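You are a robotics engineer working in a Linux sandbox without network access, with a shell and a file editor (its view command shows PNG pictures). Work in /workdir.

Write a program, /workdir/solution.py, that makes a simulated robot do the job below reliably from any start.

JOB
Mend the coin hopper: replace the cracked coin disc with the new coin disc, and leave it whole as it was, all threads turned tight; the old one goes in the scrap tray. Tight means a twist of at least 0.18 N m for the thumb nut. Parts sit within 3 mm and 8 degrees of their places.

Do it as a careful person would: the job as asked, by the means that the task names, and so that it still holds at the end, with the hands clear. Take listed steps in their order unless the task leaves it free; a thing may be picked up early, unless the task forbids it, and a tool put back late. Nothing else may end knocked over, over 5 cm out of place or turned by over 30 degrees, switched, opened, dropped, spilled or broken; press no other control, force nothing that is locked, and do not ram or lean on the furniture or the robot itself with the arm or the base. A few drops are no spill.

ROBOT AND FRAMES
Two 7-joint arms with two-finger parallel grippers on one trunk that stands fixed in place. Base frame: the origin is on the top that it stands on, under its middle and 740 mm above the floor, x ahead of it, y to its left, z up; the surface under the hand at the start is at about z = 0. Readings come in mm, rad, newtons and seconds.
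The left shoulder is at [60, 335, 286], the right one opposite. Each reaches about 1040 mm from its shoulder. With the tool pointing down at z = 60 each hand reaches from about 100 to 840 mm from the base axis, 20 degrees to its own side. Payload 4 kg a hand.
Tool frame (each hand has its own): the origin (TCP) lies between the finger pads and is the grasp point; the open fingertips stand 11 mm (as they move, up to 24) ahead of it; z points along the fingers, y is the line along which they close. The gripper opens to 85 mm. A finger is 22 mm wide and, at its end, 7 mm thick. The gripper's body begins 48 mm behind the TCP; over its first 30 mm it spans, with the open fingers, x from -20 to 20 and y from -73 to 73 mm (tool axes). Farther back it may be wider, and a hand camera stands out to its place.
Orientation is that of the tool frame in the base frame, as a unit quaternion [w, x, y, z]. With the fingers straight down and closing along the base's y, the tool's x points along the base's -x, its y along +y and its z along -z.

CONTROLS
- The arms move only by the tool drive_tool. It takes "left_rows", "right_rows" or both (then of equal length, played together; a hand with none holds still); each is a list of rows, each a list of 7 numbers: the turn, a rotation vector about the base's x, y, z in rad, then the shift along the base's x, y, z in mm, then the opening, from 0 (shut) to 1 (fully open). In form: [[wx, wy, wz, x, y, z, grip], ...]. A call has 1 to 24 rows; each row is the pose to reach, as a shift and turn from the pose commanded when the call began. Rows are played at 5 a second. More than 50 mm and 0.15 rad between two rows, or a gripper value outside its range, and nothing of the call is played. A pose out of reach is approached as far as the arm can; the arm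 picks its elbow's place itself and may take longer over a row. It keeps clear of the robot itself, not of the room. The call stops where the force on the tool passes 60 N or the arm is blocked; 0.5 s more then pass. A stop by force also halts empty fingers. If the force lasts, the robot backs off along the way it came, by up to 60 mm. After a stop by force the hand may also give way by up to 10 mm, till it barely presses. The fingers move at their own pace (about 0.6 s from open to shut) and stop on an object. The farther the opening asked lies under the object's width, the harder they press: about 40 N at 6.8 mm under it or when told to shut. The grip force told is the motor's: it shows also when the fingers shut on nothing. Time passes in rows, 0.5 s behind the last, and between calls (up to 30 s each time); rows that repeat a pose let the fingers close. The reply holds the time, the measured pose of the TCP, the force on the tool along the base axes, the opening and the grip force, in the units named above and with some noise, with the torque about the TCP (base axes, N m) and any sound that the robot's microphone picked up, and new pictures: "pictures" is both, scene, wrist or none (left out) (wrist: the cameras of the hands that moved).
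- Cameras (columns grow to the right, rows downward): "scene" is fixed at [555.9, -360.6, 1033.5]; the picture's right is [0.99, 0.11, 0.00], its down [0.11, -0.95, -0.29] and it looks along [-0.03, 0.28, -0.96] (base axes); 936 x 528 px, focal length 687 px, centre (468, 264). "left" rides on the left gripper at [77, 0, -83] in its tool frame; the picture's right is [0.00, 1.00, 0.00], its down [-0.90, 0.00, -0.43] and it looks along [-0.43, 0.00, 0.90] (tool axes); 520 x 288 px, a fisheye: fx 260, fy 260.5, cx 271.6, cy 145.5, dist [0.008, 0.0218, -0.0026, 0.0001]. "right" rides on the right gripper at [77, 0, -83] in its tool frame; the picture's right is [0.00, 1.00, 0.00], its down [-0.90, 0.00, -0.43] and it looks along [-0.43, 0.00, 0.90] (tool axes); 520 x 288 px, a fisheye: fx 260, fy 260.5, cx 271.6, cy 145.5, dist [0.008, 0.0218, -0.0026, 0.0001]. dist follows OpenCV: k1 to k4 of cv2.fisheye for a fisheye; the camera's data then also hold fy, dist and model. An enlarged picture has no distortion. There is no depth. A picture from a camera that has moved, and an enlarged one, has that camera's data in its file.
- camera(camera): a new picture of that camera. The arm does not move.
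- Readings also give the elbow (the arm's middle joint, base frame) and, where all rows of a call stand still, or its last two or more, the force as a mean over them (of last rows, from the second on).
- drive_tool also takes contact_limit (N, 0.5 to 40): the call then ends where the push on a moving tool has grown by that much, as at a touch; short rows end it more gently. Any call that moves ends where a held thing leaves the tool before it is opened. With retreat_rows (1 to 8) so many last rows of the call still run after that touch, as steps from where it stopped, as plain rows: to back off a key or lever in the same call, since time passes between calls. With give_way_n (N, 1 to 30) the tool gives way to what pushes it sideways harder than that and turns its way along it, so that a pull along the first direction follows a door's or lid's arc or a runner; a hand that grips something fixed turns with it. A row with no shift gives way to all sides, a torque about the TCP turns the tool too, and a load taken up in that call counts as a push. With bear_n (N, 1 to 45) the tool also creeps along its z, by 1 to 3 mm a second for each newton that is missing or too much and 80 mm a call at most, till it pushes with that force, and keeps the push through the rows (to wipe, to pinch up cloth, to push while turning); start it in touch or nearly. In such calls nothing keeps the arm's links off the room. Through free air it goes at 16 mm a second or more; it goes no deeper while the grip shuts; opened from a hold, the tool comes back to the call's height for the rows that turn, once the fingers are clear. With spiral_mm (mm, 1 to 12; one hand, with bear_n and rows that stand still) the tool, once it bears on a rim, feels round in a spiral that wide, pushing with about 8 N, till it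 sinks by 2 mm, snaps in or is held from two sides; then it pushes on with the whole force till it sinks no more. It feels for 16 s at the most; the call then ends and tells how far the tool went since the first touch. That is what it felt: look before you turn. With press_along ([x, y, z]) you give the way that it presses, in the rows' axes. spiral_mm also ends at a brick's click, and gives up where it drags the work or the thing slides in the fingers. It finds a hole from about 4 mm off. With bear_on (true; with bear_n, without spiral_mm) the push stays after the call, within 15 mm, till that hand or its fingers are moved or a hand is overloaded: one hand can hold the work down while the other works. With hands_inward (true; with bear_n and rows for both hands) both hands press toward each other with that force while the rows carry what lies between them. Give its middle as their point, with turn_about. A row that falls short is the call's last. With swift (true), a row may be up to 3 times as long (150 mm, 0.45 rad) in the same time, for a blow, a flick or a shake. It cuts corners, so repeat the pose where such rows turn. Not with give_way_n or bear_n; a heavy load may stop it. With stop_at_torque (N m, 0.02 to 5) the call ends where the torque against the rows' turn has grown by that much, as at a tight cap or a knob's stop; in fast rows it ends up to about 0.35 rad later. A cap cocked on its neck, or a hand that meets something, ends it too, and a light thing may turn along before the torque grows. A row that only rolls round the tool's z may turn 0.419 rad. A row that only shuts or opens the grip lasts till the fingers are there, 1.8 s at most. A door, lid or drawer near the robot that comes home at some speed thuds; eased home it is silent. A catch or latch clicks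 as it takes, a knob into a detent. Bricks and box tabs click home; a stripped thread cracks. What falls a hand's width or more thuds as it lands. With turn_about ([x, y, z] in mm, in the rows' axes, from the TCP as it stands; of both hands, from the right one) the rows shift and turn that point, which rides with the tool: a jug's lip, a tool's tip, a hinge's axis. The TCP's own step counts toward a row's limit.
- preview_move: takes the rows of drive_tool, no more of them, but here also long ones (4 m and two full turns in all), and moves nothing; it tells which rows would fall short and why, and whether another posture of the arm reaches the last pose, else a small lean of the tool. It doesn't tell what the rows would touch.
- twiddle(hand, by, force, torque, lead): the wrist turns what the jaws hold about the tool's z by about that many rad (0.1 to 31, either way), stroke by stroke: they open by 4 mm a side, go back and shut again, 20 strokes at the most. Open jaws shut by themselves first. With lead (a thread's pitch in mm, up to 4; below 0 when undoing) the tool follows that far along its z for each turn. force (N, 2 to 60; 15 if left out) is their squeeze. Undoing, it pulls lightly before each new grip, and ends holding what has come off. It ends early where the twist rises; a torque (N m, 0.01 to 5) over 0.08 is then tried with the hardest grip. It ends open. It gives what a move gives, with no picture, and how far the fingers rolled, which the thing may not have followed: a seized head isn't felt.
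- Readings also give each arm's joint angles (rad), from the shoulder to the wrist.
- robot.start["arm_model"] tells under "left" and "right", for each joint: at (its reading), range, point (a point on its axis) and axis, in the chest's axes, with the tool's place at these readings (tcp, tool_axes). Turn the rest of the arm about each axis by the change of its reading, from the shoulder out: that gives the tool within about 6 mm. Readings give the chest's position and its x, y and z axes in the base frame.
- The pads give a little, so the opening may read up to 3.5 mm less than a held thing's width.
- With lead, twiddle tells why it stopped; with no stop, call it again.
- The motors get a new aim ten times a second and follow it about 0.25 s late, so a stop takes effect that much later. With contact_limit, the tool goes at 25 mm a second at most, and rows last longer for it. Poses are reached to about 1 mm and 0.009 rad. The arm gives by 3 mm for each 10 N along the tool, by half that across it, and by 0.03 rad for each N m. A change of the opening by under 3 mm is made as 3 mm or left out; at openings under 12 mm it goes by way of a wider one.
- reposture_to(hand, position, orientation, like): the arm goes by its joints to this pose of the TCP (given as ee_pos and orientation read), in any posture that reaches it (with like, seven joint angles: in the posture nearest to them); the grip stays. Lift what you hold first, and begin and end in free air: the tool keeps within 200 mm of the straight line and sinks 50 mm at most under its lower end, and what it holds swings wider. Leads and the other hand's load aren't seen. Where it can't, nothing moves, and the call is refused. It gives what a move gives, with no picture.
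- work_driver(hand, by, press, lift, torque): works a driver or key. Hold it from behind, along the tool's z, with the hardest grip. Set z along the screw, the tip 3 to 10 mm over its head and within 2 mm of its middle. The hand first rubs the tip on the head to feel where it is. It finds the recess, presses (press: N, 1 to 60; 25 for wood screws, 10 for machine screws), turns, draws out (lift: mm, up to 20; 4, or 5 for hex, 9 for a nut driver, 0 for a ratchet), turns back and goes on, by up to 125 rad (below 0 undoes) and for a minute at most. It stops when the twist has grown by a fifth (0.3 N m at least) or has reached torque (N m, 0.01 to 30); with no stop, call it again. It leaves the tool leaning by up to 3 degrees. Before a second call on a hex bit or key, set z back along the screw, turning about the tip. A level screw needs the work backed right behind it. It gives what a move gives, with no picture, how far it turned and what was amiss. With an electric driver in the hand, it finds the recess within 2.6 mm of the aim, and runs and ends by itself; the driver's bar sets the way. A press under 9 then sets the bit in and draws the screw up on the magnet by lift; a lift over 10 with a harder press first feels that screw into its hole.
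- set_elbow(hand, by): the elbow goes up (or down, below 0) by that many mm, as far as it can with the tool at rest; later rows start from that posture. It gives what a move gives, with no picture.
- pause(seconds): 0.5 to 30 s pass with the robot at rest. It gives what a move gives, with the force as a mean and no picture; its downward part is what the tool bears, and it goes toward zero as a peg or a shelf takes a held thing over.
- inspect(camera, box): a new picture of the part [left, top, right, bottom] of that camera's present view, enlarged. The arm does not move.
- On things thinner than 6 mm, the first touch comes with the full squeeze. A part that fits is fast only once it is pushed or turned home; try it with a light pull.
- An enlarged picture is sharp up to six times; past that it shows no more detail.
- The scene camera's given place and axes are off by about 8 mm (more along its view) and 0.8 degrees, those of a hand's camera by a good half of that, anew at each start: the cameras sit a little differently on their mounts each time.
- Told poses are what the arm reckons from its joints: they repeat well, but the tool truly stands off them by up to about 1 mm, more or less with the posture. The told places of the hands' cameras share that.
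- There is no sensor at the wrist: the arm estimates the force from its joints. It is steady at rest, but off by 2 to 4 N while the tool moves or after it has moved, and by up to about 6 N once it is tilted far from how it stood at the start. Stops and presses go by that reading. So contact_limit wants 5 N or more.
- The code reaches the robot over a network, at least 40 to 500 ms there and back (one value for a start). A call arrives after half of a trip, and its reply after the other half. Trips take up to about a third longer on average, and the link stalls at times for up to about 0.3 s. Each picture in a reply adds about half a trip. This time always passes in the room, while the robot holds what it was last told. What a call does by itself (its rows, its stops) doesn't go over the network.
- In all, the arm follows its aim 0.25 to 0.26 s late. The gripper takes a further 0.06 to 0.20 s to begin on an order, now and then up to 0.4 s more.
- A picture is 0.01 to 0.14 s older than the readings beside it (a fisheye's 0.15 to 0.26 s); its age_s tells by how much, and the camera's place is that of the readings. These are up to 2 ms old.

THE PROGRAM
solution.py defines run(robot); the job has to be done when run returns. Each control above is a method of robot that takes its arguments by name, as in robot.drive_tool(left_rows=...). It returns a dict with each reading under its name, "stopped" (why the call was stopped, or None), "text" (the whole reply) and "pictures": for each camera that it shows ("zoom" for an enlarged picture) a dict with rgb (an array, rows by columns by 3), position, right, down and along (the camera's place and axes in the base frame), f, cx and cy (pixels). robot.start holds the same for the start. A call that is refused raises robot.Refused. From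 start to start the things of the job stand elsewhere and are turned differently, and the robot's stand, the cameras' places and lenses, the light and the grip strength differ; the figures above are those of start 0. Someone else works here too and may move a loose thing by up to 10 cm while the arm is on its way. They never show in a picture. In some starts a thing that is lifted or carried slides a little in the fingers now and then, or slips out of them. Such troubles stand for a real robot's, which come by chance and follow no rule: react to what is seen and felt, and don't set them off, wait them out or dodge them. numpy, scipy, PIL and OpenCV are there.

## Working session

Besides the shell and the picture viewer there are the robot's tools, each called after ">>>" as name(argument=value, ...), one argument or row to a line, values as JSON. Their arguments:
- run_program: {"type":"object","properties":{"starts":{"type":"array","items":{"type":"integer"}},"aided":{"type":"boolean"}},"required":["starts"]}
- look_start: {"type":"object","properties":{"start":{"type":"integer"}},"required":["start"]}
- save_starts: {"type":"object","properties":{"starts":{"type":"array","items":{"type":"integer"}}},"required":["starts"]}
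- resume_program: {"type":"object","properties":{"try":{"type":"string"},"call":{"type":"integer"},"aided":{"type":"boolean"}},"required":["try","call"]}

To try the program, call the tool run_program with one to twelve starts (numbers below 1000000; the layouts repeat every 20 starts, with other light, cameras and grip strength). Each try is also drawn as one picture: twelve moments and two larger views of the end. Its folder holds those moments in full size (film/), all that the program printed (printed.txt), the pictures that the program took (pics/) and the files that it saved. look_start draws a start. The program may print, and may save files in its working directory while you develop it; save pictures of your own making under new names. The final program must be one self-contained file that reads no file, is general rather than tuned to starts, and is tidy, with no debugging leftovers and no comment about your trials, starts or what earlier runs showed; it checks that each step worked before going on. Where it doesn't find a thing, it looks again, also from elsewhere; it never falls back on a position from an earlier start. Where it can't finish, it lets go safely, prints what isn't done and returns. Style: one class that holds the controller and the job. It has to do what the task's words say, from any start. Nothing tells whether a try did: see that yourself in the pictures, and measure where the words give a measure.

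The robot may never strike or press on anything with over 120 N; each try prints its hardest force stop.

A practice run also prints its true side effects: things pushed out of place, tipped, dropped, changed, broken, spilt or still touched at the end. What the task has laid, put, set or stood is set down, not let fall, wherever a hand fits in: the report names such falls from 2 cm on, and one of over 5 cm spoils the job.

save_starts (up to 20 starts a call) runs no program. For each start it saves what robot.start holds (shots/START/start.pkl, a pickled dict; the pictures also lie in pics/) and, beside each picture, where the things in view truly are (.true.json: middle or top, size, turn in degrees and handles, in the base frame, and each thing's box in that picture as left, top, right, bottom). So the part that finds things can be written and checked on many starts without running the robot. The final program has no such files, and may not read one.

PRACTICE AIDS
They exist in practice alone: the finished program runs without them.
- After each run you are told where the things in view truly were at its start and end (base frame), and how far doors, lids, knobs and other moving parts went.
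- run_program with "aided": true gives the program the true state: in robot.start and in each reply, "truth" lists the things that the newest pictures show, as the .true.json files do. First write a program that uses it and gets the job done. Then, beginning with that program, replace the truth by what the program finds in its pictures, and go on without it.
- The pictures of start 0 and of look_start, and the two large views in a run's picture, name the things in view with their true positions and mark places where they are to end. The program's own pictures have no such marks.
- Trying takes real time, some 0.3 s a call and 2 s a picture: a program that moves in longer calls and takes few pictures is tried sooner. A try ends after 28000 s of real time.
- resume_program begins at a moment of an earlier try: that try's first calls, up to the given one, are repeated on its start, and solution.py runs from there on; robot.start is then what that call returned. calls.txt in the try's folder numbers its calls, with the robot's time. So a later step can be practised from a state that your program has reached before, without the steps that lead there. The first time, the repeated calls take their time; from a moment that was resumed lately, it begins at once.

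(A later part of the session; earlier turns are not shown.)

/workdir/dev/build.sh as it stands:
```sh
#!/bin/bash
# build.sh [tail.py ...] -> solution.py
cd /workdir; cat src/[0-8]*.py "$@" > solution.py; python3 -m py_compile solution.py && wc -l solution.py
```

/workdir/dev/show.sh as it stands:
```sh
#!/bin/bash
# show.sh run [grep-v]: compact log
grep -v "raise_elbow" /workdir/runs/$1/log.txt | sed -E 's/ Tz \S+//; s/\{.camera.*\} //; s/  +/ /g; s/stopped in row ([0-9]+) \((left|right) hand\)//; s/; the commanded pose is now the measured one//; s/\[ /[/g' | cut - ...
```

```bash
cd /workdir && bash dev/build.sh dev/tail.py; W=220 bash dev/show.sh 027_start75 | grep -v "unscrew/s" | cut -c1-190 | tail -75
```

```text
1672 solution.py
>>> Done: find the new disc and the tray.
27 66s r reach_for_nut/travel/follow 5 [317.8 162.2 169.9] r-1.23 l0.00 sw-0.13 j1.2,0.7,0.2 e [-0.3 -0.2 0.5] F [-0.4, 1.1, 3.6] w 34.8 g 0.0 
28 67s r reach_for_nut/travel/follow 5 [297.3 128.8 152.7] r-0.61 l0.00 sw-0.02 j1.1,0.6,0.1 e [-0. 0.6 -0.3] F [-0.8, 1.1, 0.9] w 34.8 g 0.0 
29 69s r reach_for_nut/travel/follow 7 [277. 94.3 136.9] r-0.01 l0.00 sw0.08 j1.0,0.6,-0.1 e [0.1 0.4 0.4] F [-0.9, 2.0, 0.6] w 34.8 g 0.1 
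30 inspect measure/sight/zoom pic 12
 SIGHT first thumb nut share 0.99/1.00 cpu 0.2 [276.6 93.6 56.9] -134.9 lean 0.2 err [-0.4 0.6 -1.6] yaw 0.0 tilt 0
31 71s r reach_for_nut/descend/slide 2 [276.7 93.7 119.1] r0.00 l0.00 sw0.08 j1.0,0.6,-0.1 e [0.1 0.1 -0.4] F [-0.7, -0.7, 2.3] w 34.8 g 0.0 
32 73s r descend/lower/slide 7 {'contact_limit': 8} [276.8 93.1 91.2] r0.00 l0.01 sw0.08 j1.0,0.6,-0.1 e [0.2 -0.5 -0.3] F [-0.8, 0.6, 3.6] w 34.8 g 0.0 
69 171s r unscrew/holds_fast/slide 3 {'contact_limit': 9} [277.2 92.9 97. ] r1.00 l0.01 sw0.57 j0.6,0.8,-0.8 e [0.7 -0.5 -6.1] F [-0.9, 0.7, 3.1] w 26.8 g 40.7 STOP : the force on the tool c
70 172s r unscrew/holds_fast/slide 1 [277.3 93. 97. ] r1.01 l0.00 sw0.57 j0.6,0.8,-0.8 e [0.8 -0.4 -0.1] F [1.6, -1.0, 1.8] w 26.8 g 40.9 
73 179s r unscrew/holds_fast/slide 3 {'contact_limit': 9} [277.5 92.7 97.5] r1.00 l0.00 sw0.57 j0.6,0.8,-0.8 e [0.9 -0.7 -6. ] F [0.6, -1.7, 0.9] w 26.8 g 40.9 STOP : the force on the tool c
74 180s r unscrew/holds_fast/slide 1 [277.5 92.7 97.5] r1.00 l0.00 sw0.57 j0.6,0.8,-0.8 e [0.9 -0.7 0. ] F [3.0, -3.0, 0.7] w 26.8 g 40.4 
77 187s r unscrew/holds_fast/slide 3 {'contact_limit': 9} [277.4 93.1 98.6] r1.01 l0.00 sw0.57 j0.6,0.8,-0.8 e [0.7 0.2 -5.4] F [-0.3, -2.1, 1.7] w 26.8 g 41.0 STOP : the force on the tool c
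78 188s r unscrew/holds_fast/slide 1 [277.3 93.1 98.6] r1.00 l0.00 sw0.57 j0.6,0.8,-0.8 e [0.6 0.2 0.6] F [1.8, -0.7, 1.7] w 26.8 g 40.4 
81 195s r unscrew/holds_fast/slide 3 {'contact_limit': 9} [275.8 93.7 104. ] r1.00 l0.00 sw0.57 j0.6,0.8,-0.8 e [-0.8 0.7 -0.1] F [0.3, 0.3, 0.6] w 27.6 g 41.3 
83 197s r bring_over/travel/follow 1 [275.2 93.4 140. ] r0.99 l0.00 sw0.57 j0.6,0.7,-0.8 e [-0.6 0.4 0. ] F [0.2, 0.7, 0.8] w 27.6 g 41.0 
85 200s r bring_over/travel/follow 2 [235.4 112. 140.2] r0.80 l0.00 sw0.17 j1.0,0.6,-0.3 e [-0.3 -0.2 0.2] F [0.4, 1.0, 1.0] w 27.6 g 41.1 
86 201s r bring_over/travel/follow 4 [232.4 262.1 138.9] r0.59 l0.01 sw0.18 j1.2,0.9,-0.2 e [-0.5 -0. -1.1] F [-1.9, 1.1, 1.4] w 27.6 g 40.9 
87 203s r bring_over/travel/follow 4 [232.5 261.9 58.3] r0.60 l0.00 sw0.18 j1.2,1.0,-0.2 e [-0.4 -0.2 -0.2] F [-1.5, -1.2, 1.6] w 27.6 g 40.9 
88 inspect set_down/check_hold/zoom pic 13
 HOLD first thumb nut share 0.99/1.00 [0.6 -0. 34.2] lean 3.5 err [-0.9 0. -0.4] yaw 0.0 tilt 4
89 204s r set_aside/set_down/slide 2 {'contact_limit': 9} [233.7 259.8 44.3] r0.60 l0.06 sw0.19 j1.2,1.0,-0.2 e [0.2 0.4 1.2] F [-0.8, 0.8, 2.7] w 27.6 g 41.3 
90 206s r set_down/lower/slide 4 {'contact_limit': 6} [233.7 260.1 33.4] r0.60 l0.06 sw0.19 j1.2,1.0,-0.2 e [0.2 0.7 3.3] F [-0.9, -1.1, 7.2] w 27.3 g 40.3 
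91 206s r set_down/lower/ease 1 [233.7 260.1 33.4] r0.60 l0.06 sw0.19 j1.2,1.0,-0.2 e [0.2 0.7 0.3] F [-0.2, 1.2, 2.4] w 27.3 g 40.7 
92 208s r set_down/release/set_jaws 1 [233.7 260. 33.3] r0.60 l0.06 sw0.19 j1.2,1.0,-0.2 e [0.2 0.6 0.2] F [-0.2, 1.0, 1.8] w 35.1 g 0.1 
93 209s r set_down/release/slide 5 [233.1 260. 78.6] r0.60 l0.06 sw0.20 j1.2,0.9,-0.2 e [-0.4 0.6 0.5] F [-1.6, 0.8, 1.8] w 35.1 g 0.1 
94 inspect measure/sight/zoom pic 14
 SIGHT first thumb nut share 0.69/1.00 cpu 0.2 [233.2 263.6 -0. ] 108.1 lean 0.0 err [-0.8 1.6 -0.5] yaw -0.0 tilt 0
>>> Done: take off the first thumb nut.
95 212s r reach_for_nut/travel/follow 10 [401.5 218.6 137. ] r-0.00 l0.00 sw0.04 j1.0,1.0,-0.0 e [0.3 0.1 0.5] F [0.1, 0.4, 1.1] w 35.1 g 0.0 
96 inspect measure/sight/zoom pic 15
 SIGHT second thumb nut share 1.00/1.00 cpu 0.2 [400.6 217.8 56.7] -134.9 lean 0.1 err [-1.3 -0.2 -1.8] yaw 0.0 tilt 0
97 214s r reach_for_nut/descend/slide 2 [400.7 217.6 119.8] r-0.00 l0.00 sw0.04 j1.0,1.0,-0.0 e [0.1 -0.2 0.3] F [-0.7, 0.4, 1.6] w 35.1 g 0.0 
98 216s r descend/lower/slide 8 {'contact_limit': 8} [400.9 218. 91.2] r-0.00 l0.00 sw0.04 j1.0,1.0,-0.0 e [0.3 0.2 -0.3] F [-0.8, -0.6, 3.5] w 35.1 g 0.0 
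123 310s r unscrew/holds_fast/slide 3 {'contact_limit': 9} [401.4 217.8 97.6] r1.61 l0.01 sw0.88 j0.7,1.2,-0.9 e [0.7 0.1 -6. ] F [0.3, 2.1, 2.2] w 26.8 g 40.8 STOP : the force on the tool c
124 311s r unscrew/holds_fast/slide 1 [401.4 217.9 97.6] r1.60 l0.00 sw0.87 j0.7,1.2,-0.9 e [0.7 0.2 -0. ] F [1.2, 2.5, 2.5] w 26.8 g 41.2 
127 320s r unscrew/holds_fast/slide 3 {'contact_limit': 9} [400.4 217.5 104.5] r1.59 l0.00 sw1.06 j0.7,1.2,-1.1 e [-0.3 -0.3 0.5] F [-2.9, -0.6, -0.9] w 26.8 g 40.6 
132 326s l park/travel/follow 9 [85.6 693.5 400.4] r-2.60 l0.00 sw-0.06 j1.0,-0.1,2.5 e [0.1 -0.6 0.4] F [1.4, -0.9, 0.4] w 85.3 g 0.2 
133 327s r bring_over/travel/follow 1 [399.8 218.1 140.7] r1.59 l0.01 sw1.06 j0.7,1.2,-1.1 e [-0.2 0.2 0.7] F [-1.5, -0.1, 1.3] w 26.8 g 40.8 
135 332s r bring_over/travel/follow 3 [306. 284.6 140.8] r1.69 l0.00 sw0.24 j1.1,1.0,-0.2 e [0.7 -0.4 0.8] F [-0.3, 0.6, 1.1] w 26.8 g 40.5 
136 334s r bring_over/travel/follow 5 [169.5 198.2 139.4] r1.80 l0.00 sw0.22 j1.2,0.7,-0.3 e [0.2 -0.2 -0.6] F [-0.9, -0.2, 2.2] w 26.8 g 41.0 
137 336s r bring_over/travel/follow 4 [168.8 199. 58.3] r1.80 l0.01 sw0.23 j1.2,0.8,-0.3 e [-0.5 0.6 -0.2] F [-1.3, -0.1, 1.0] w 26.8 g 40.6 
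138 inspect set_down/check_hold/zoom pic 16
 HOLD second thumb nut share 1.00/0.97 [-0.2 0.2 34.5] lean 0.5 err [-0.1 -0. -0.7] yaw -0.0 tilt 1
139 337s r set_aside/set_down/slide 2 {'contact_limit': 9} [169.4 198.9 43.6] r1.80 l0.01 sw0.24 j1.2,0.9,-0.3 e [0. 0.5 0.1] F [-2.9, 2.0, 2.3] w 26.8 g 40.7 
140 339s r set_down/lower/slide 4 {'contact_limit': 6} [169.1 198.5 33.8] r1.80 l0.01 sw0.24 j1.2,0.9,-0.3 e [-0.3 0.1 3.3] F [0.0, -0.8, 2.9] w 26.8 g 40.6 STOP : the force on the tool chan
141 340s r set_down/release/set_jaws 1 [169. 198.5 33.7] r1.80 l0.01 sw0.24 j1.2,0.9,-0.3 e [-0.1 0. -0.1] F [-0.1, -0.8, 2.6] w 34.8 g 0.1 
142 343s r set_down/release/slide 5 [169.1 197.6 78.8] r1.80 l0.01 sw0.24 j1.2,0.8,-0.3 e [0. -0.9 0. ] F [-1.2, 0.5, 0.7] w 34.8 g 0.0 
143 inspect measure/sight/zoom pic 17
 SIGHT second thumb nut share 1.00/1.00 cpu 0.2 [169.2 199.4 -0. ] -178.5 lean 0.0 err [0.2 1.4 -0.5] yaw -0.0 tilt 0
>>> Done: take off the second thumb nut.
144 344s r take/travel/follow 2 [168.8 197.8 160. ] r1.80 l0.01 sw0.26 j1.2,0.7,-0.3 e [-0.3 0.2 0. ] F [-0.6, 1.3, 2.7] w 22.1 g 0.1 
145 346s r take/travel/follow 6 [236.8 182.9 160.1] r1.18 l0.01 sw0.12 j1.1,0.7,-0.1 e [0.5 0.1 0.1] F [-2.5, 2.0, 2.4] w 22.1 g 0.1 
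146 348s r take/travel/follow 6 [301.1 159.7 159.8] r0.55 l0.01 sw-0.00 j1.1,0.7,0.0 e [-0.3 0.3 -0.2] F [-1.5, -2.6, 3.4] w 22.1 g 0.0 
147 349s r take/travel/follow 6 [363.5 127.6 159.6] r-0.08 l0.00 sw-0.15 j1.1,0.7,0.2 e [-0. -0.3 -0.4] F [-1.8, 0.7, 2.5] w 22.1 g 0.1 
148 351s r take/travel/follow 3 [374. 121.7 160.1] r-0.18 l0.00 sw-0.16 j1.1,0.7,0.3 e [0.5 -0.2 0.1] F [-0.9, 1.0, 2.1] w 22.1 g 0.1 
149 inspect measure/sight/zoom pic 18
 SIGHT bowl share 0.93/0.62 cpu 0.5 [338.6 156.3 54. ] -134.9 lean 0.0 err [-0.4 0.3 0. ] yaw 0.1 tilt 0
150 352s r take/descend/slide 2 [373.3 121.3 143.1] r-0.18 l0.00 sw-0.16 j1.1,0.7,0.3 e [0.3 -0.7 0.1] F [-0.6, 0.5, 3.9] w 22.1 g 0.0 
151 355s r descend/lower/slide 8 {'contact_limit': 8} [372.6 122.4 115.1] r-0.18 l0.00 sw-0.16 j1.1,0.8,0.3 e [-0.4 0.4 0.1] F [-0.2, -0.7, 3.3] w 22.1 g 0.0 
152 356s r take_off/take/set_jaws 1 [372.7 122.5 115.2] r-0.18 l0.00 sw-0.16 j1.1,0.8,0.3 e [-0.3 0.5 0.2] F [-1.2, -0.3, 3.5] w 4.7 g 37.9 
153 357s r take/lift_off/slide 5 [372.7 122.6 133.2] r-0.18 l0.00 sw-0.16 j1.1,0.7,0.3 e [-0.3 0.6 0.2] F [-0.1, 0.2, -0.6] w 4.7 g 37.8 
154 358s r take/lift_off/slide 3 [373.3 122.6 174.6] r-0.18 l0.00 sw-0.17 j1.1,0.7,0.3 e [0.3 0.6 0.6] F [-2.8, 0.8, -0.9] w 4.7 g 38.2 
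155 inspect lift_off/check_hold/zoom pic 19
 HOLD bowl share 0.80/0.58 [0.2 -47.8 61.2] lean 0.3 err [-0.5 0.4 0.4] yaw -0.2 tilt 0
>>> Trouble: there is no clear way for the arm.
>>> Trouble: there is no clear way for the arm.
>>> Trouble: there is no clear way for the arm.
>>> Trouble: there is no clear way for the arm.
>>> Trouble: there is no clear way for the arm.
>>> Trouble: there is no clear way for the arm.
>>> Trouble: there is no clear way for the arm.
>>> Trouble: there is no clear way for the arm.
156 372s r withdraw/travel/follow 5 [338.3 196. 260.3] r-0.00 l0.00 sw-0.13 j1.2,0.7,0.2 e [-0.8 -0.2 0.3] F [-2.2, 1.5, 1.1] w 4.7 g 38.2 
>>> Stopped: too many tries to take off the bowl. Not done: take off the bowl; take off the spindle cap; take off the stirrer; lay the cracked disc in the scrap tray; fit the new coin disc; 
```

```bash
cd /workdir && cat dev/mock.py dev/mockall.sh; W=200 bash dev/show.sh 027_start69 | grep -B14 -A16 "Trouble" | cut -c1-190
```

```text
exec(open('/workdir/dev/dl.py').read())
import traceback
class Refused(Exception): pass
def world_of(s):
    T=truth0(s); g=lambda n:[t for t in T if t['name']==n]
    P=lambda t,z:frame((*t.get('centre',t.get('top'))[:2],z),math.radians(t['yaw']))
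    W={}
    H=P(g('hopper bowl')[0],0)
    L=g('coin hopper leaflet')[0]; L=P(L,0)@frame((0,-96,0))
    if carry(inv(H),L[:3,3])[1]<0: H=H@frame(yaw=math.pi)
    W['hopper']=H; W['leaflet']=L
    TR={13:(19,-157),15:(79,-120),19:(224,-189)}
    tr=g('scrap'); W['scrap tray']=P(tr[0],0) if tr else frame((*TR[s%20],0))
    W['new coin disc']=P(g('coin disc')[0],0)
    for n,k,x in (('cracked coin disc','disc',0),('stirrer','stirrer',0),('spindle cap','cap',0),('bowl','bowl',0),('first thumb nut','nut',88),('second thumb nut','nut',-88)):
        W[n]=H@frame((x,0,SEAT[k]))
    return W
class Mock:
    Refused=Refused
    def __init__(s,n,seed=None):
        s.start=pickle.load(open(f'/workdir/shots/{n if 40<=n<60 else n%20}/start.pkl','rb')); s.W=world_of(n); s.t=0; s.calls=0; s.pics=0
        s.A={}; s.log=[]; s.warn=[]; s.things={t.name:t for t in vars(make_things()).values()}
        for a in SHOULDER:
            w,x,y,z=s.start[a+'_orientation']
            s.A[a]=Record(name=a,shoulder=np.array(SHOULDER[a],float),pose=motion([*s.start[a+'_ee_pos'],*Rotation.from_quat([x,y,z,w]).as_rotvec()]),width=85,held=None,hold=None,roll=s.start[a+'_joint angles'][6]*(1 if a=='right' else -1),tz=0,swing=0)
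        s.thread={'first thumb nut':0,'second thumb nut':0}; s.minroom={}; s.minreach=(1e3,); s.trace=[]
    def reply(s,stopped=None,text=''):
        r={'stopped':stopped,'text':text,'t':s.t,'pictures':{}}; s.calls+=1; s.t+=0.3
        for a,A in s.A.items():
            q=Rotation.from_matrix(A.pose[:3,:3]).as_quat()
            _,m,u,sd=elbow_circle(A,A.pose[None])
            r.update({a+'_ee_pos':list(A.pose[:3,3]),a+'_orientation':[q[3],*q[:3]],a+'_grip_width':A.width,a+'_torque':[0,0,A.tz],a+'_wrist_force':[0,0,0],a+'_joint angles':[0]*6+[A.roll*(1 if a=='right' else -1)],a+'_elbow':list((m+u*math.cos(A.swing)+sd*math.sin(A.swing))[0])})
        return r
    def pause(s,seconds): s.t+=seconds; return s.reply()
    def set_elbow(s,hand,by): s.t+=1.5; s.A[hand].swing=s.A[hand].swing*.5; return s.reply()
    def support(s,name,pose):
        k=s.things[name].kind; H=s.W['hopper']; p=carry(inv(H),pose[:3,3])
        if k=='nut':
            if min(norm(p[:2]-(x,0)) for x in (88,-88))<3: return 64
        elif norm(p[:2])<3: return SEAT[k]
        if np.abs(carry(inv(s.W['scrap tray']),pose[:3,3])[:2]).max()<60: return 4
        return 0
    def drive_tool(s,left_rows=None,right_rows=None,**o):
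        A=s.A['left' if left_rows else 'right']; rows=np.array(left_rows or right_rows)
        assert 1<=len(rows)<=24,len(rows)
        P0=A.pose.copy(); prev=P0; stopped=None; text=''; s.t+=0.5
        for r in rows:
            P=motion([0,0,0,*r[:3]])@P0; P[:3,3]=P0[:3,3]+r[3:6]
            d=gap(P,prev); w=turn_between(prev,P); pure=norm(np.cross(w,P[:3,2]))<0.01
            assert d<=50 and norm(w)<=(0.419 if pure else 0.15),(d,w)
            s.t+=max(.2,d/25 if 'contact_limit' in o else 0)
            op=r[6]*85
            if A.held and op>s.things[A.held].width+1:
                n=A.held; A.held=None; A.tz=0
                drop=s.W[n][2,3]-s.support(n,s.W[n])
                if drop>3 and s.thread.get(n,99)>6: s.warn.append(f'drop {n} {drop:.0f}')
            if not A.held:
                for n,t in s.things.items():
                    if t.width and op<t.width-1<A.width:
                        tip=carry(inv(s.W[n])@A.pose,(0,0,24))
                        if abs(norm(tip[:2])-t.aside)<(12 if abs(A.pose[2,2])<.99 else 4) and abs(tip[2]-t.tips)<(9 if abs(A.pose[2,2])<.99 else 5) and not (n in('cracked coin disc','new coin disc','stirrer') and any(o_ is not n and norm(s.W[o_][:2,3]-s.W[n][:2,3])<3 and 0<s.W[o_][2,3]-s.W[n][2,3]<20 and o_!='bowl' for o_ in s.W)):
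                            A.held=n; A.hold=inv(A.pose)@s.W[n]; break
            A.width=s.things[A.held].width if A.held else op
            if A.held:
                n=A.held; Q=P@A.hold
                if n in s.thread and s.support(n,s.W[n])==64 and s.W[n][2,3]<=64.5 and (s.thread[n]<6 or w[2]<-.01):
                    s.thread[n]=min(s.thread[n],6)+w[2]/TURN
                    if s.thread[n]<=0: s.thread[n]=0; A.tz=0.45 if op<5 else 0.25
                    s.W[n][2,3]=58+min(6,s.thread[n])
                    if P[2,3]-prev[2,3]>1 and abs(w[2])<.01 and s.thread[n]<6:
                        stopped='force'; 
                        if 'contact_limit' not in o: s.warn.append('pull on nut')
                    A.hold=inv(P)@s.W[n]
                else:
                    z=s.support(n,Q)
                    if Q[2,3]<z-1e-6 and P[2,3]<prev[2,3]:
                        if 'contact_limit' not in o and Q[2,3]<z-1: s.warn.append(f'ram {n} {Q[2,3]-z:.1f}')
                        P=raised(P,z-Q[2,3]); stopped='force' if o else None
                        if n=='spindle cap' and o.get('contact_limit',0)>13: text='heard: snap'
                    s.W[n]=P@A.hold
            A.pose=P; prev=P
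            c=coordinates_of(A,P[None])[0]; dr=wrap(c[3]-A.roll); A.roll+=dr; A.swing=np.clip(A.swing+.5*dr,-1.35,1.35)
            if abs(A.roll)>3.05: s.warn.append(f'roll {A.roll:.2f}')
            rl=reach_left(A,P[None])[0]; s.minreach=min(s.minreach,(round(rl),s.calls,A.name))
            B=s.A['left' if A.name=='right' else 'right']
            mb,rb=body_balls(B,B.pose[None],B.width,(0,))
            sol=trunk_solids()+[placed(b,s.W[n]) for n,t in s.things.items() for b in t.bulk if n in('leaflet',)]+[block(ORIGIN,m,m,r_) for m,r_ in zip(mb[0],rb)] if s.check else []
            if sol:
                m,r_=body_balls(A,P[None],A.width,(A.swing,A.swing) if abs(A.swing)<.3 else (-abs(A.swing),abs(A.swing)))
                for key,so in (('trunk',sol[:6]),('leaf',sol[6:8]+[block(s.W['hopper'],(-700,455,0),(700,500,900))]),('arm',sol[8:])):
                    d_=(distance(so,m)-r_)[0]; s.minroom[key]=min(s.minroom.get(key,(1e3,)),(round(d_.min()),s.calls,A.name[0],int(d_.argmin()),round(float(A.swing),1)))
            s.trace.append((s.calls,A.name,P[:3,3].copy(),A.roll))
            if stopped: break
        r=s.reply(stopped,text)
        if o.get('bear_n',0)>25 and not A.held: r['heard']='snap'
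        return r
    check=True
class Sim(HopperRepair):
    def cam(self,camera):
        v=Record(**vars(self.cameras[camera].lens))
        if camera in self.arms: v.told=self.arms[camera].pose@self.arms[camera].mount
        v.pose=v.told; return v
    def picture(self,camera): self.robot.pics+=1; self.robot.t+=.4; return self.cam(camera)
    def shown(self,thing,camera):
        v=self.cam(camera); P=self.robot.W[thing.name]; pts=carry(P,thing.shape.edges[::5,:3])
        ok=inside(v,project(v,pts))&(carry(inv(v.pose),pts)[:,2]>0)
        if camera=='scene':
            for a in self.arms.values():
                rays=pts[:,None]+(v.pose[:3,3]-pts)[:,None]*np.linspace(0,.8,30)[:,None]
                ok&=distance(self.arm_solids(a),rays).min(1)>0
        else:
            a=self.arms[camera]; rays=pts[:,None]+(v.pose[:3,3]-pts)[:,None]*np.linspace(0,.9,40)[:,None]
            ok&=distance(finger_blocks(a.pose,a.width),rays).min(1)>0
        return ok.mean()
    def spot(self,thing,camera,view,places):
        if self.shown(thing,camera)>.5:
            thing.pose,thing.seen_by,thing.lost=self.robot.W[thing.name].copy(),camera,False; return True
        return False
    def spot_leaflet(self,views):
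        self.things.leaflet.pose,self.things.leaflet.seen_by=self.robot.W['leaflet'],'scene'; return True
    def sight(self,thing,camera,pose,reach,freedom=LYING):
        P=self.robot.W[thing.name].copy(); self.robot.pics+=1; self.robot.t+=.4
        sh=self.shown(thing,camera)
        if thing.shape.period: P=P@frame(yaw=round(wrap(yaw_of(pose)-yaw_of(P))/thing.shape.period)*thing.shape.period)
        else: P=P@frame(yaw=wrap(yaw_of(pose)-yaw_of(P)))
        if sh<.5: self.robot.warn.append(f'view {thing.name} {sh:.2f}')
        return self.cam(camera),Record(pose=P,share=1,shown=sh) if sh>.3 and norm((P-pose)[:2,3])<reach+2 else None
    def check_hold(self,arm,most_lean): self.robot.pics+=1; self.robot.t+=.4
    def attempt(self,title,step,arguments):
        t=time.process_time(); c=self.robot.calls; t0=self.robot.t
        if self.robot.mover: self.robot.mover(title)
        super().attempt(title,step,arguments)
        self.robot.log.append((title,round(time.process_time()-t,1),self.robot.calls-c,round(self.robot.t-t0)))
    def set_down(self,arm,place):
        self.robot.log.append(('   down',arm.name,arm.held.name,place[:2,3].round(),round(math.degrees(lean_of(arm.pose@DOWN)))))
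        super().set_down(arm,place)
    def park(self,arm,*busy):
        super().park(arm,*busy); self.robot.log.append(('park',self.robot.calls,arm.name,arm.pose[:3,3].round(),self.coordinates(arm)[[0,1,3]].round(1)))
    def travel(self,arm,goal,opening=None):
        try: super().travel(arm,goal,opening)
        except InterruptedError:
            if '-d' in sys.argv:
                print([f.name for f in traceback.extract_stack()[-5:]],arm.name,arm.held and arm.held.name,self.coordinates(arm),coordinates_of(arm,goal[None]),arm.pose[:3,3],goal[:3,3])
                P=np.array([arm.pose,goal]); print(reach_left(arm,P)); print(self.clearance(arm,P,self.solids()+self.arm_solids(self.other(arm)),36).round())
                print({t.name:t.pose[:2,3] for t in vars(self.things).values()}); sys.argv.remove('-d')
            raise
Mock.mover=None
if __name__=='__main__':
    import io,contextlib
    verbose='-v' in sys.argv
    for n in [int(a) for a in sys.argv[1:] if a.isdigit()]:
        R=Mock(n); J=Sim(R); out=io.StringIO(); t=time.process_time()
        if '-m' in sys.argv:
            rng=np.random.default_rng(n)
            def mover(title):
                for key,name in (('fit the new','new coin disc'),('lay the','scrap tray'),('fit the stirrer','stirrer'),('fit the bowl','bowl'),('fit the first','first thumb nut')):
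                    if title.startswith(key) and rng.random()<.5:
                        for _ in range(50):
                            a=rng.uniform(0,TURN); P=frame(rng.uniform(40,100)*np.array([math.cos(a),math.sin(a),0]))@R.W[name]@frame(yaw=rng.uniform(-.5,.5))
                            sol=trunk_solids()+[placed(b,R.W[m]) for m,t_ in R.things.items() if m!=name for b in t_.bulk]+[drum(R.W['scrap tray'],60,0,30)]*(name!='scrap tray')
                            if distance(sol,carry(P,outline(R.things[name]))).min()>12: R.W[name]=P; R.log.append(('   moved',name,P[:2,3].round())); break
            R.mover=mover
        with contextlib.redirect_stdout(out):
            try: J.run()
            except Exception: print(traceback.format_exc())
        print(f'== {n} {J.main and J.main.name} t {R.t:.0f} cpu {time.process_time()-t:.0f}',*[f'{k}{v}'.replace("'","").replace(" ","") for k,v in R.minroom.items() if v[0]<40],'reach',R.minreach[0],'parks',[str(l[3][:2]) for l in R.log if l[0]=='park'],*R.warn[:6],flush=True)
        print('\n'.join(l for l in out.getvalue().split('\n') if l and not l.startswith('Done')))
        for l in R.log:
            if verbose or '-p' in sys.argv and l[0]=='park' or l[0].startswith('   ') and (l[0]=='   moved' or l[1]!=J.main.name or l[4]>25): print('  ',*l)
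cd /workdir; B=${B:-0}
(timeout 570 python3 dev/mock.py $(seq $B $((B+9))) "$@" > /tmp/a.txt &  timeout 570 python3 dev/mock.py $(seq $((B+10)) $((B+19))) "$@" > /tmp/b.txt; wait); cat /tmp/a.txt /tmp/b.txt | grep -v "is mended" | uniq | cut -c1-240
223 523s r enter/lower/slide 14 {'contact_limit': 7} [280.7 199.9 77.8] r0.66 l0.00 sw0.11 j1.1,0.8,-0.1 e [0.5 -0.3 2.5] F [0.1, 2.4, 1.7] w 24.4 g 35.2 STOP : the force on the tool changed
224 525s r slide_on/release/set_jaws 1 [280.7 199.9 77.7] r0.66 l0.00 sw0.11 j1.1,0.8,-0.1 e [0. 0. -0.1] F [0.2, 2.7, 1.2] w 36.0 g 0.0 
225 526s r slide_on/release/slide 5 [280.6 200.2 122.7] r0.65 l0.01 sw0.11 j1.1,0.8,-0.1 e [-0.1 0.3 -0.1] F [0.5, 0.3, 1.0] w 36.0 g 0.2 
226 inspect measure/sight/zoom pic 37
 SIGHT new coin disc share 0.83/0.89 cpu 0.4 [280.9 199.8 45.2] -90.1 lean 0.1 err [0.9 -0.1 -1.3] yaw -0.1 tilt 0
>>> Done: fit the new coin disc.
227 530s r take/travel/follow 9 [381.3 -84. 122.7] r0.33 l0.01 sw-0.03 j0.7,0.5,0.1 e [0. -0. 0.] F [1.0, 2.1, 1.0] w 36.0 g 0.2 
228 533s r take/travel/follow 7 [432.6 -280.3 122.7] r0.00 l0.01 sw-0.13 j0.4,0.4,0.3 e [0.1 -0.4 0. ] F [-0.9, 1.1, 0.1] w 36.0 g 0.0 
229 534s r take/travel/follow 4 [431.9 -280.2 72.1] r0.01 l0.00 sw-0.15 j0.4,0.5,0.3 e [-0.6 -0.3 0.1] F [-0.1, 0.6, 1.6] w 36.0 g 0.0 
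230 inspect measure/sight/zoom pic 38
 SIGHT stirrer share 0.84/0.97 cpu 0.4 [432.7 -279.9 -0. ] -171.4 lean 0.0 err [0.7 0.1 -0. ] yaw -0.4 tilt 0
231 537s r take/descend/slide 2 [432.9 -279.2 55.1] r0.00 l0.00 sw-0.14 j0.3,0.6,0.3 e [0.2 0.7 0.1] F [0.8, 0.8, 1.9] w 36.0 g 0.2 
232 539s r descend/lower/slide 8 {'contact_limit': 8} [432.6 -279.9 27.3] r0.01 l0.00 sw-0.13 j0.3,0.6,0.2 e [-0.1 0. 0.3] F [1.0, 0.8, 1.8] w 36.0 g 0.1 
233 541s r fetch/take/set_jaws 1 [432.6 -279.9 27.3] r0.01 l0.00 sw-0.13 j0.3,0.6,0.2 e [-0.1 0. 0.3] F [1.0, 0.9, 1.9] w 0.0 g 27.2 
>>> Trouble: the fingers aren't on the stirrer as they should be.
234 542s r _run_code/recover/set_jaws 1 [432.6 -279.9 27.3] r0.01 l0.00 sw-0.13 j0.3,0.6,0.2 e [-0.1 0. 0.3] F [1.0, 0.9, 1.9] w 34.8 g 0.0 
235 544s r _run_code/recover/slide 5 [432.7 -280. 87.4] r0.01 l0.00 sw-0.15 j0.4,0.5,0.3 e [0.1 -0.1 0.1] F [1.2, 1.3, -0.4] w 34.8 g 0.2 
236 546s r take/travel/follow 3 [432.6 -280.1 71.3] r0.01 l0.00 sw-0.14 j0.3,0.5,0.3 e [-0.1 -0.2 -0.7] F [0.3, 1.2, 0.7] w 34.8 g 0.1 
237 inspect measure/sight/zoom pic 39
 SIGHT stirrer share 0.02/0.97 cpu 0.5 NONE
238 camera take/find/picture pic 40
239 inspect spot/sight/zoom pic 41
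 SIGHT stirrer share 0.16/0.54 cpu 0.9 NONE
240 inspect spot/sight/zoom pic 42
 SIGHT stirrer share 0.15/0.95 cpu 1.0 NONE
241 inspect spot/sight/zoom pic 43
 SIGHT stirrer share 0.00/0.00 cpu 0.6 NONE
242 camera take/find/picture pic 44
243 inspect spot/sight/zoom pic 45
 SIGHT stirrer share 0.86/0.97 cpu 0.5 [351.1 -309.9 20.5] -171.2 lean 0.8 err [-5. -3.8 20.5] yaw -0.2 tilt 0
244 556s r take/travel/follow 4 [361.7 -320. 72.3] r0.10 l0.00 sw-0.11 j0.2,0.4,0.3 e [-0. -0.2 0.3] F [1.8, 1.2, 1.2] w 34.8 g 0.1 
```

>>> save_starts(
  starts=[60,61,62,63,64,65,66,67,68,69,70,71,72,73,74,75,76,77,78,79],
)

```text
shots/60: start.pkl, pics/000_scene.true.json, pics/000_right.true.json, pics/000_left.true.json
shots/61: start.pkl, pics/000_scene.true.json, pics/000_right.true.json, pics/000_left.true.json
shots/62: start.pkl, pics/000_scene.true.json, pics/000_right.true.json, pics/000_left.true.json
shots/63: start.pkl, pics/000_scene.true.json, pics/000_right.true.json, pics/000_left.true.json
shots/64: start.pkl, pics/000_scene.true.json, pics/000_right.true.json, pics/000_left.true.json
shots/65: start.pkl, pics/000_scene.true.json, pics/000_right.true.json, pics/000_left.true.json
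shots/66: start.pkl, pics/000_scene.true.json, pics/000_right.true.json, pics/000_left.true.json
shots/67: start.pkl, pics/000_scene.true.json, pics/000_right.true.json, pics/000_left.true.json
shots/68: start.pkl, pics/000_scene.true.json, pics/000_right.true.json, pics/000_left.true.json
shots/69: start.pkl, pics/000_scene.true.json, pics/000_right.true.json, pics/000_left.true.json
shots/70: start.pkl, pics/000_scene.true.json, pics/000_right.true.json, pics/000_left.true.json
shots/71: start.pkl, pics/000_scene.true.json, pics/000_right.true.json, pics/000_left.true.json
shots/72: start.pkl, pics/000_scene.true.json, pics/000_right.true.json, pics/000_left.true.json
shots/73: start.pkl, pics/000_scene.true.json, pics/000_right.true.json, pics/000_left.true.json
shots/74: start.pkl, pics/000_scene.true.json, pics/000_right.true.json, pics/000_left.true.json
shots/75: start.pkl, pics/000_scene.true.json, pics/000_right.true.json, pics/000_left.true.json
shots/76: start.pkl, pics/000_scene.true.json, pics/000_right.true.json, pics/000_left.true.json
shots/77: start.pkl, pics/000_scene.true.json, pics/000_right.true.json, pics/000_left.true.json
shots/78: start.pkl, pics/000_scene.true.json, pics/000_right.true.json, pics/000_left.true.json
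shots/79: start.pkl, pics/000_scene.true.json, pics/000_right.true.json, pics/000_left.true.json
```

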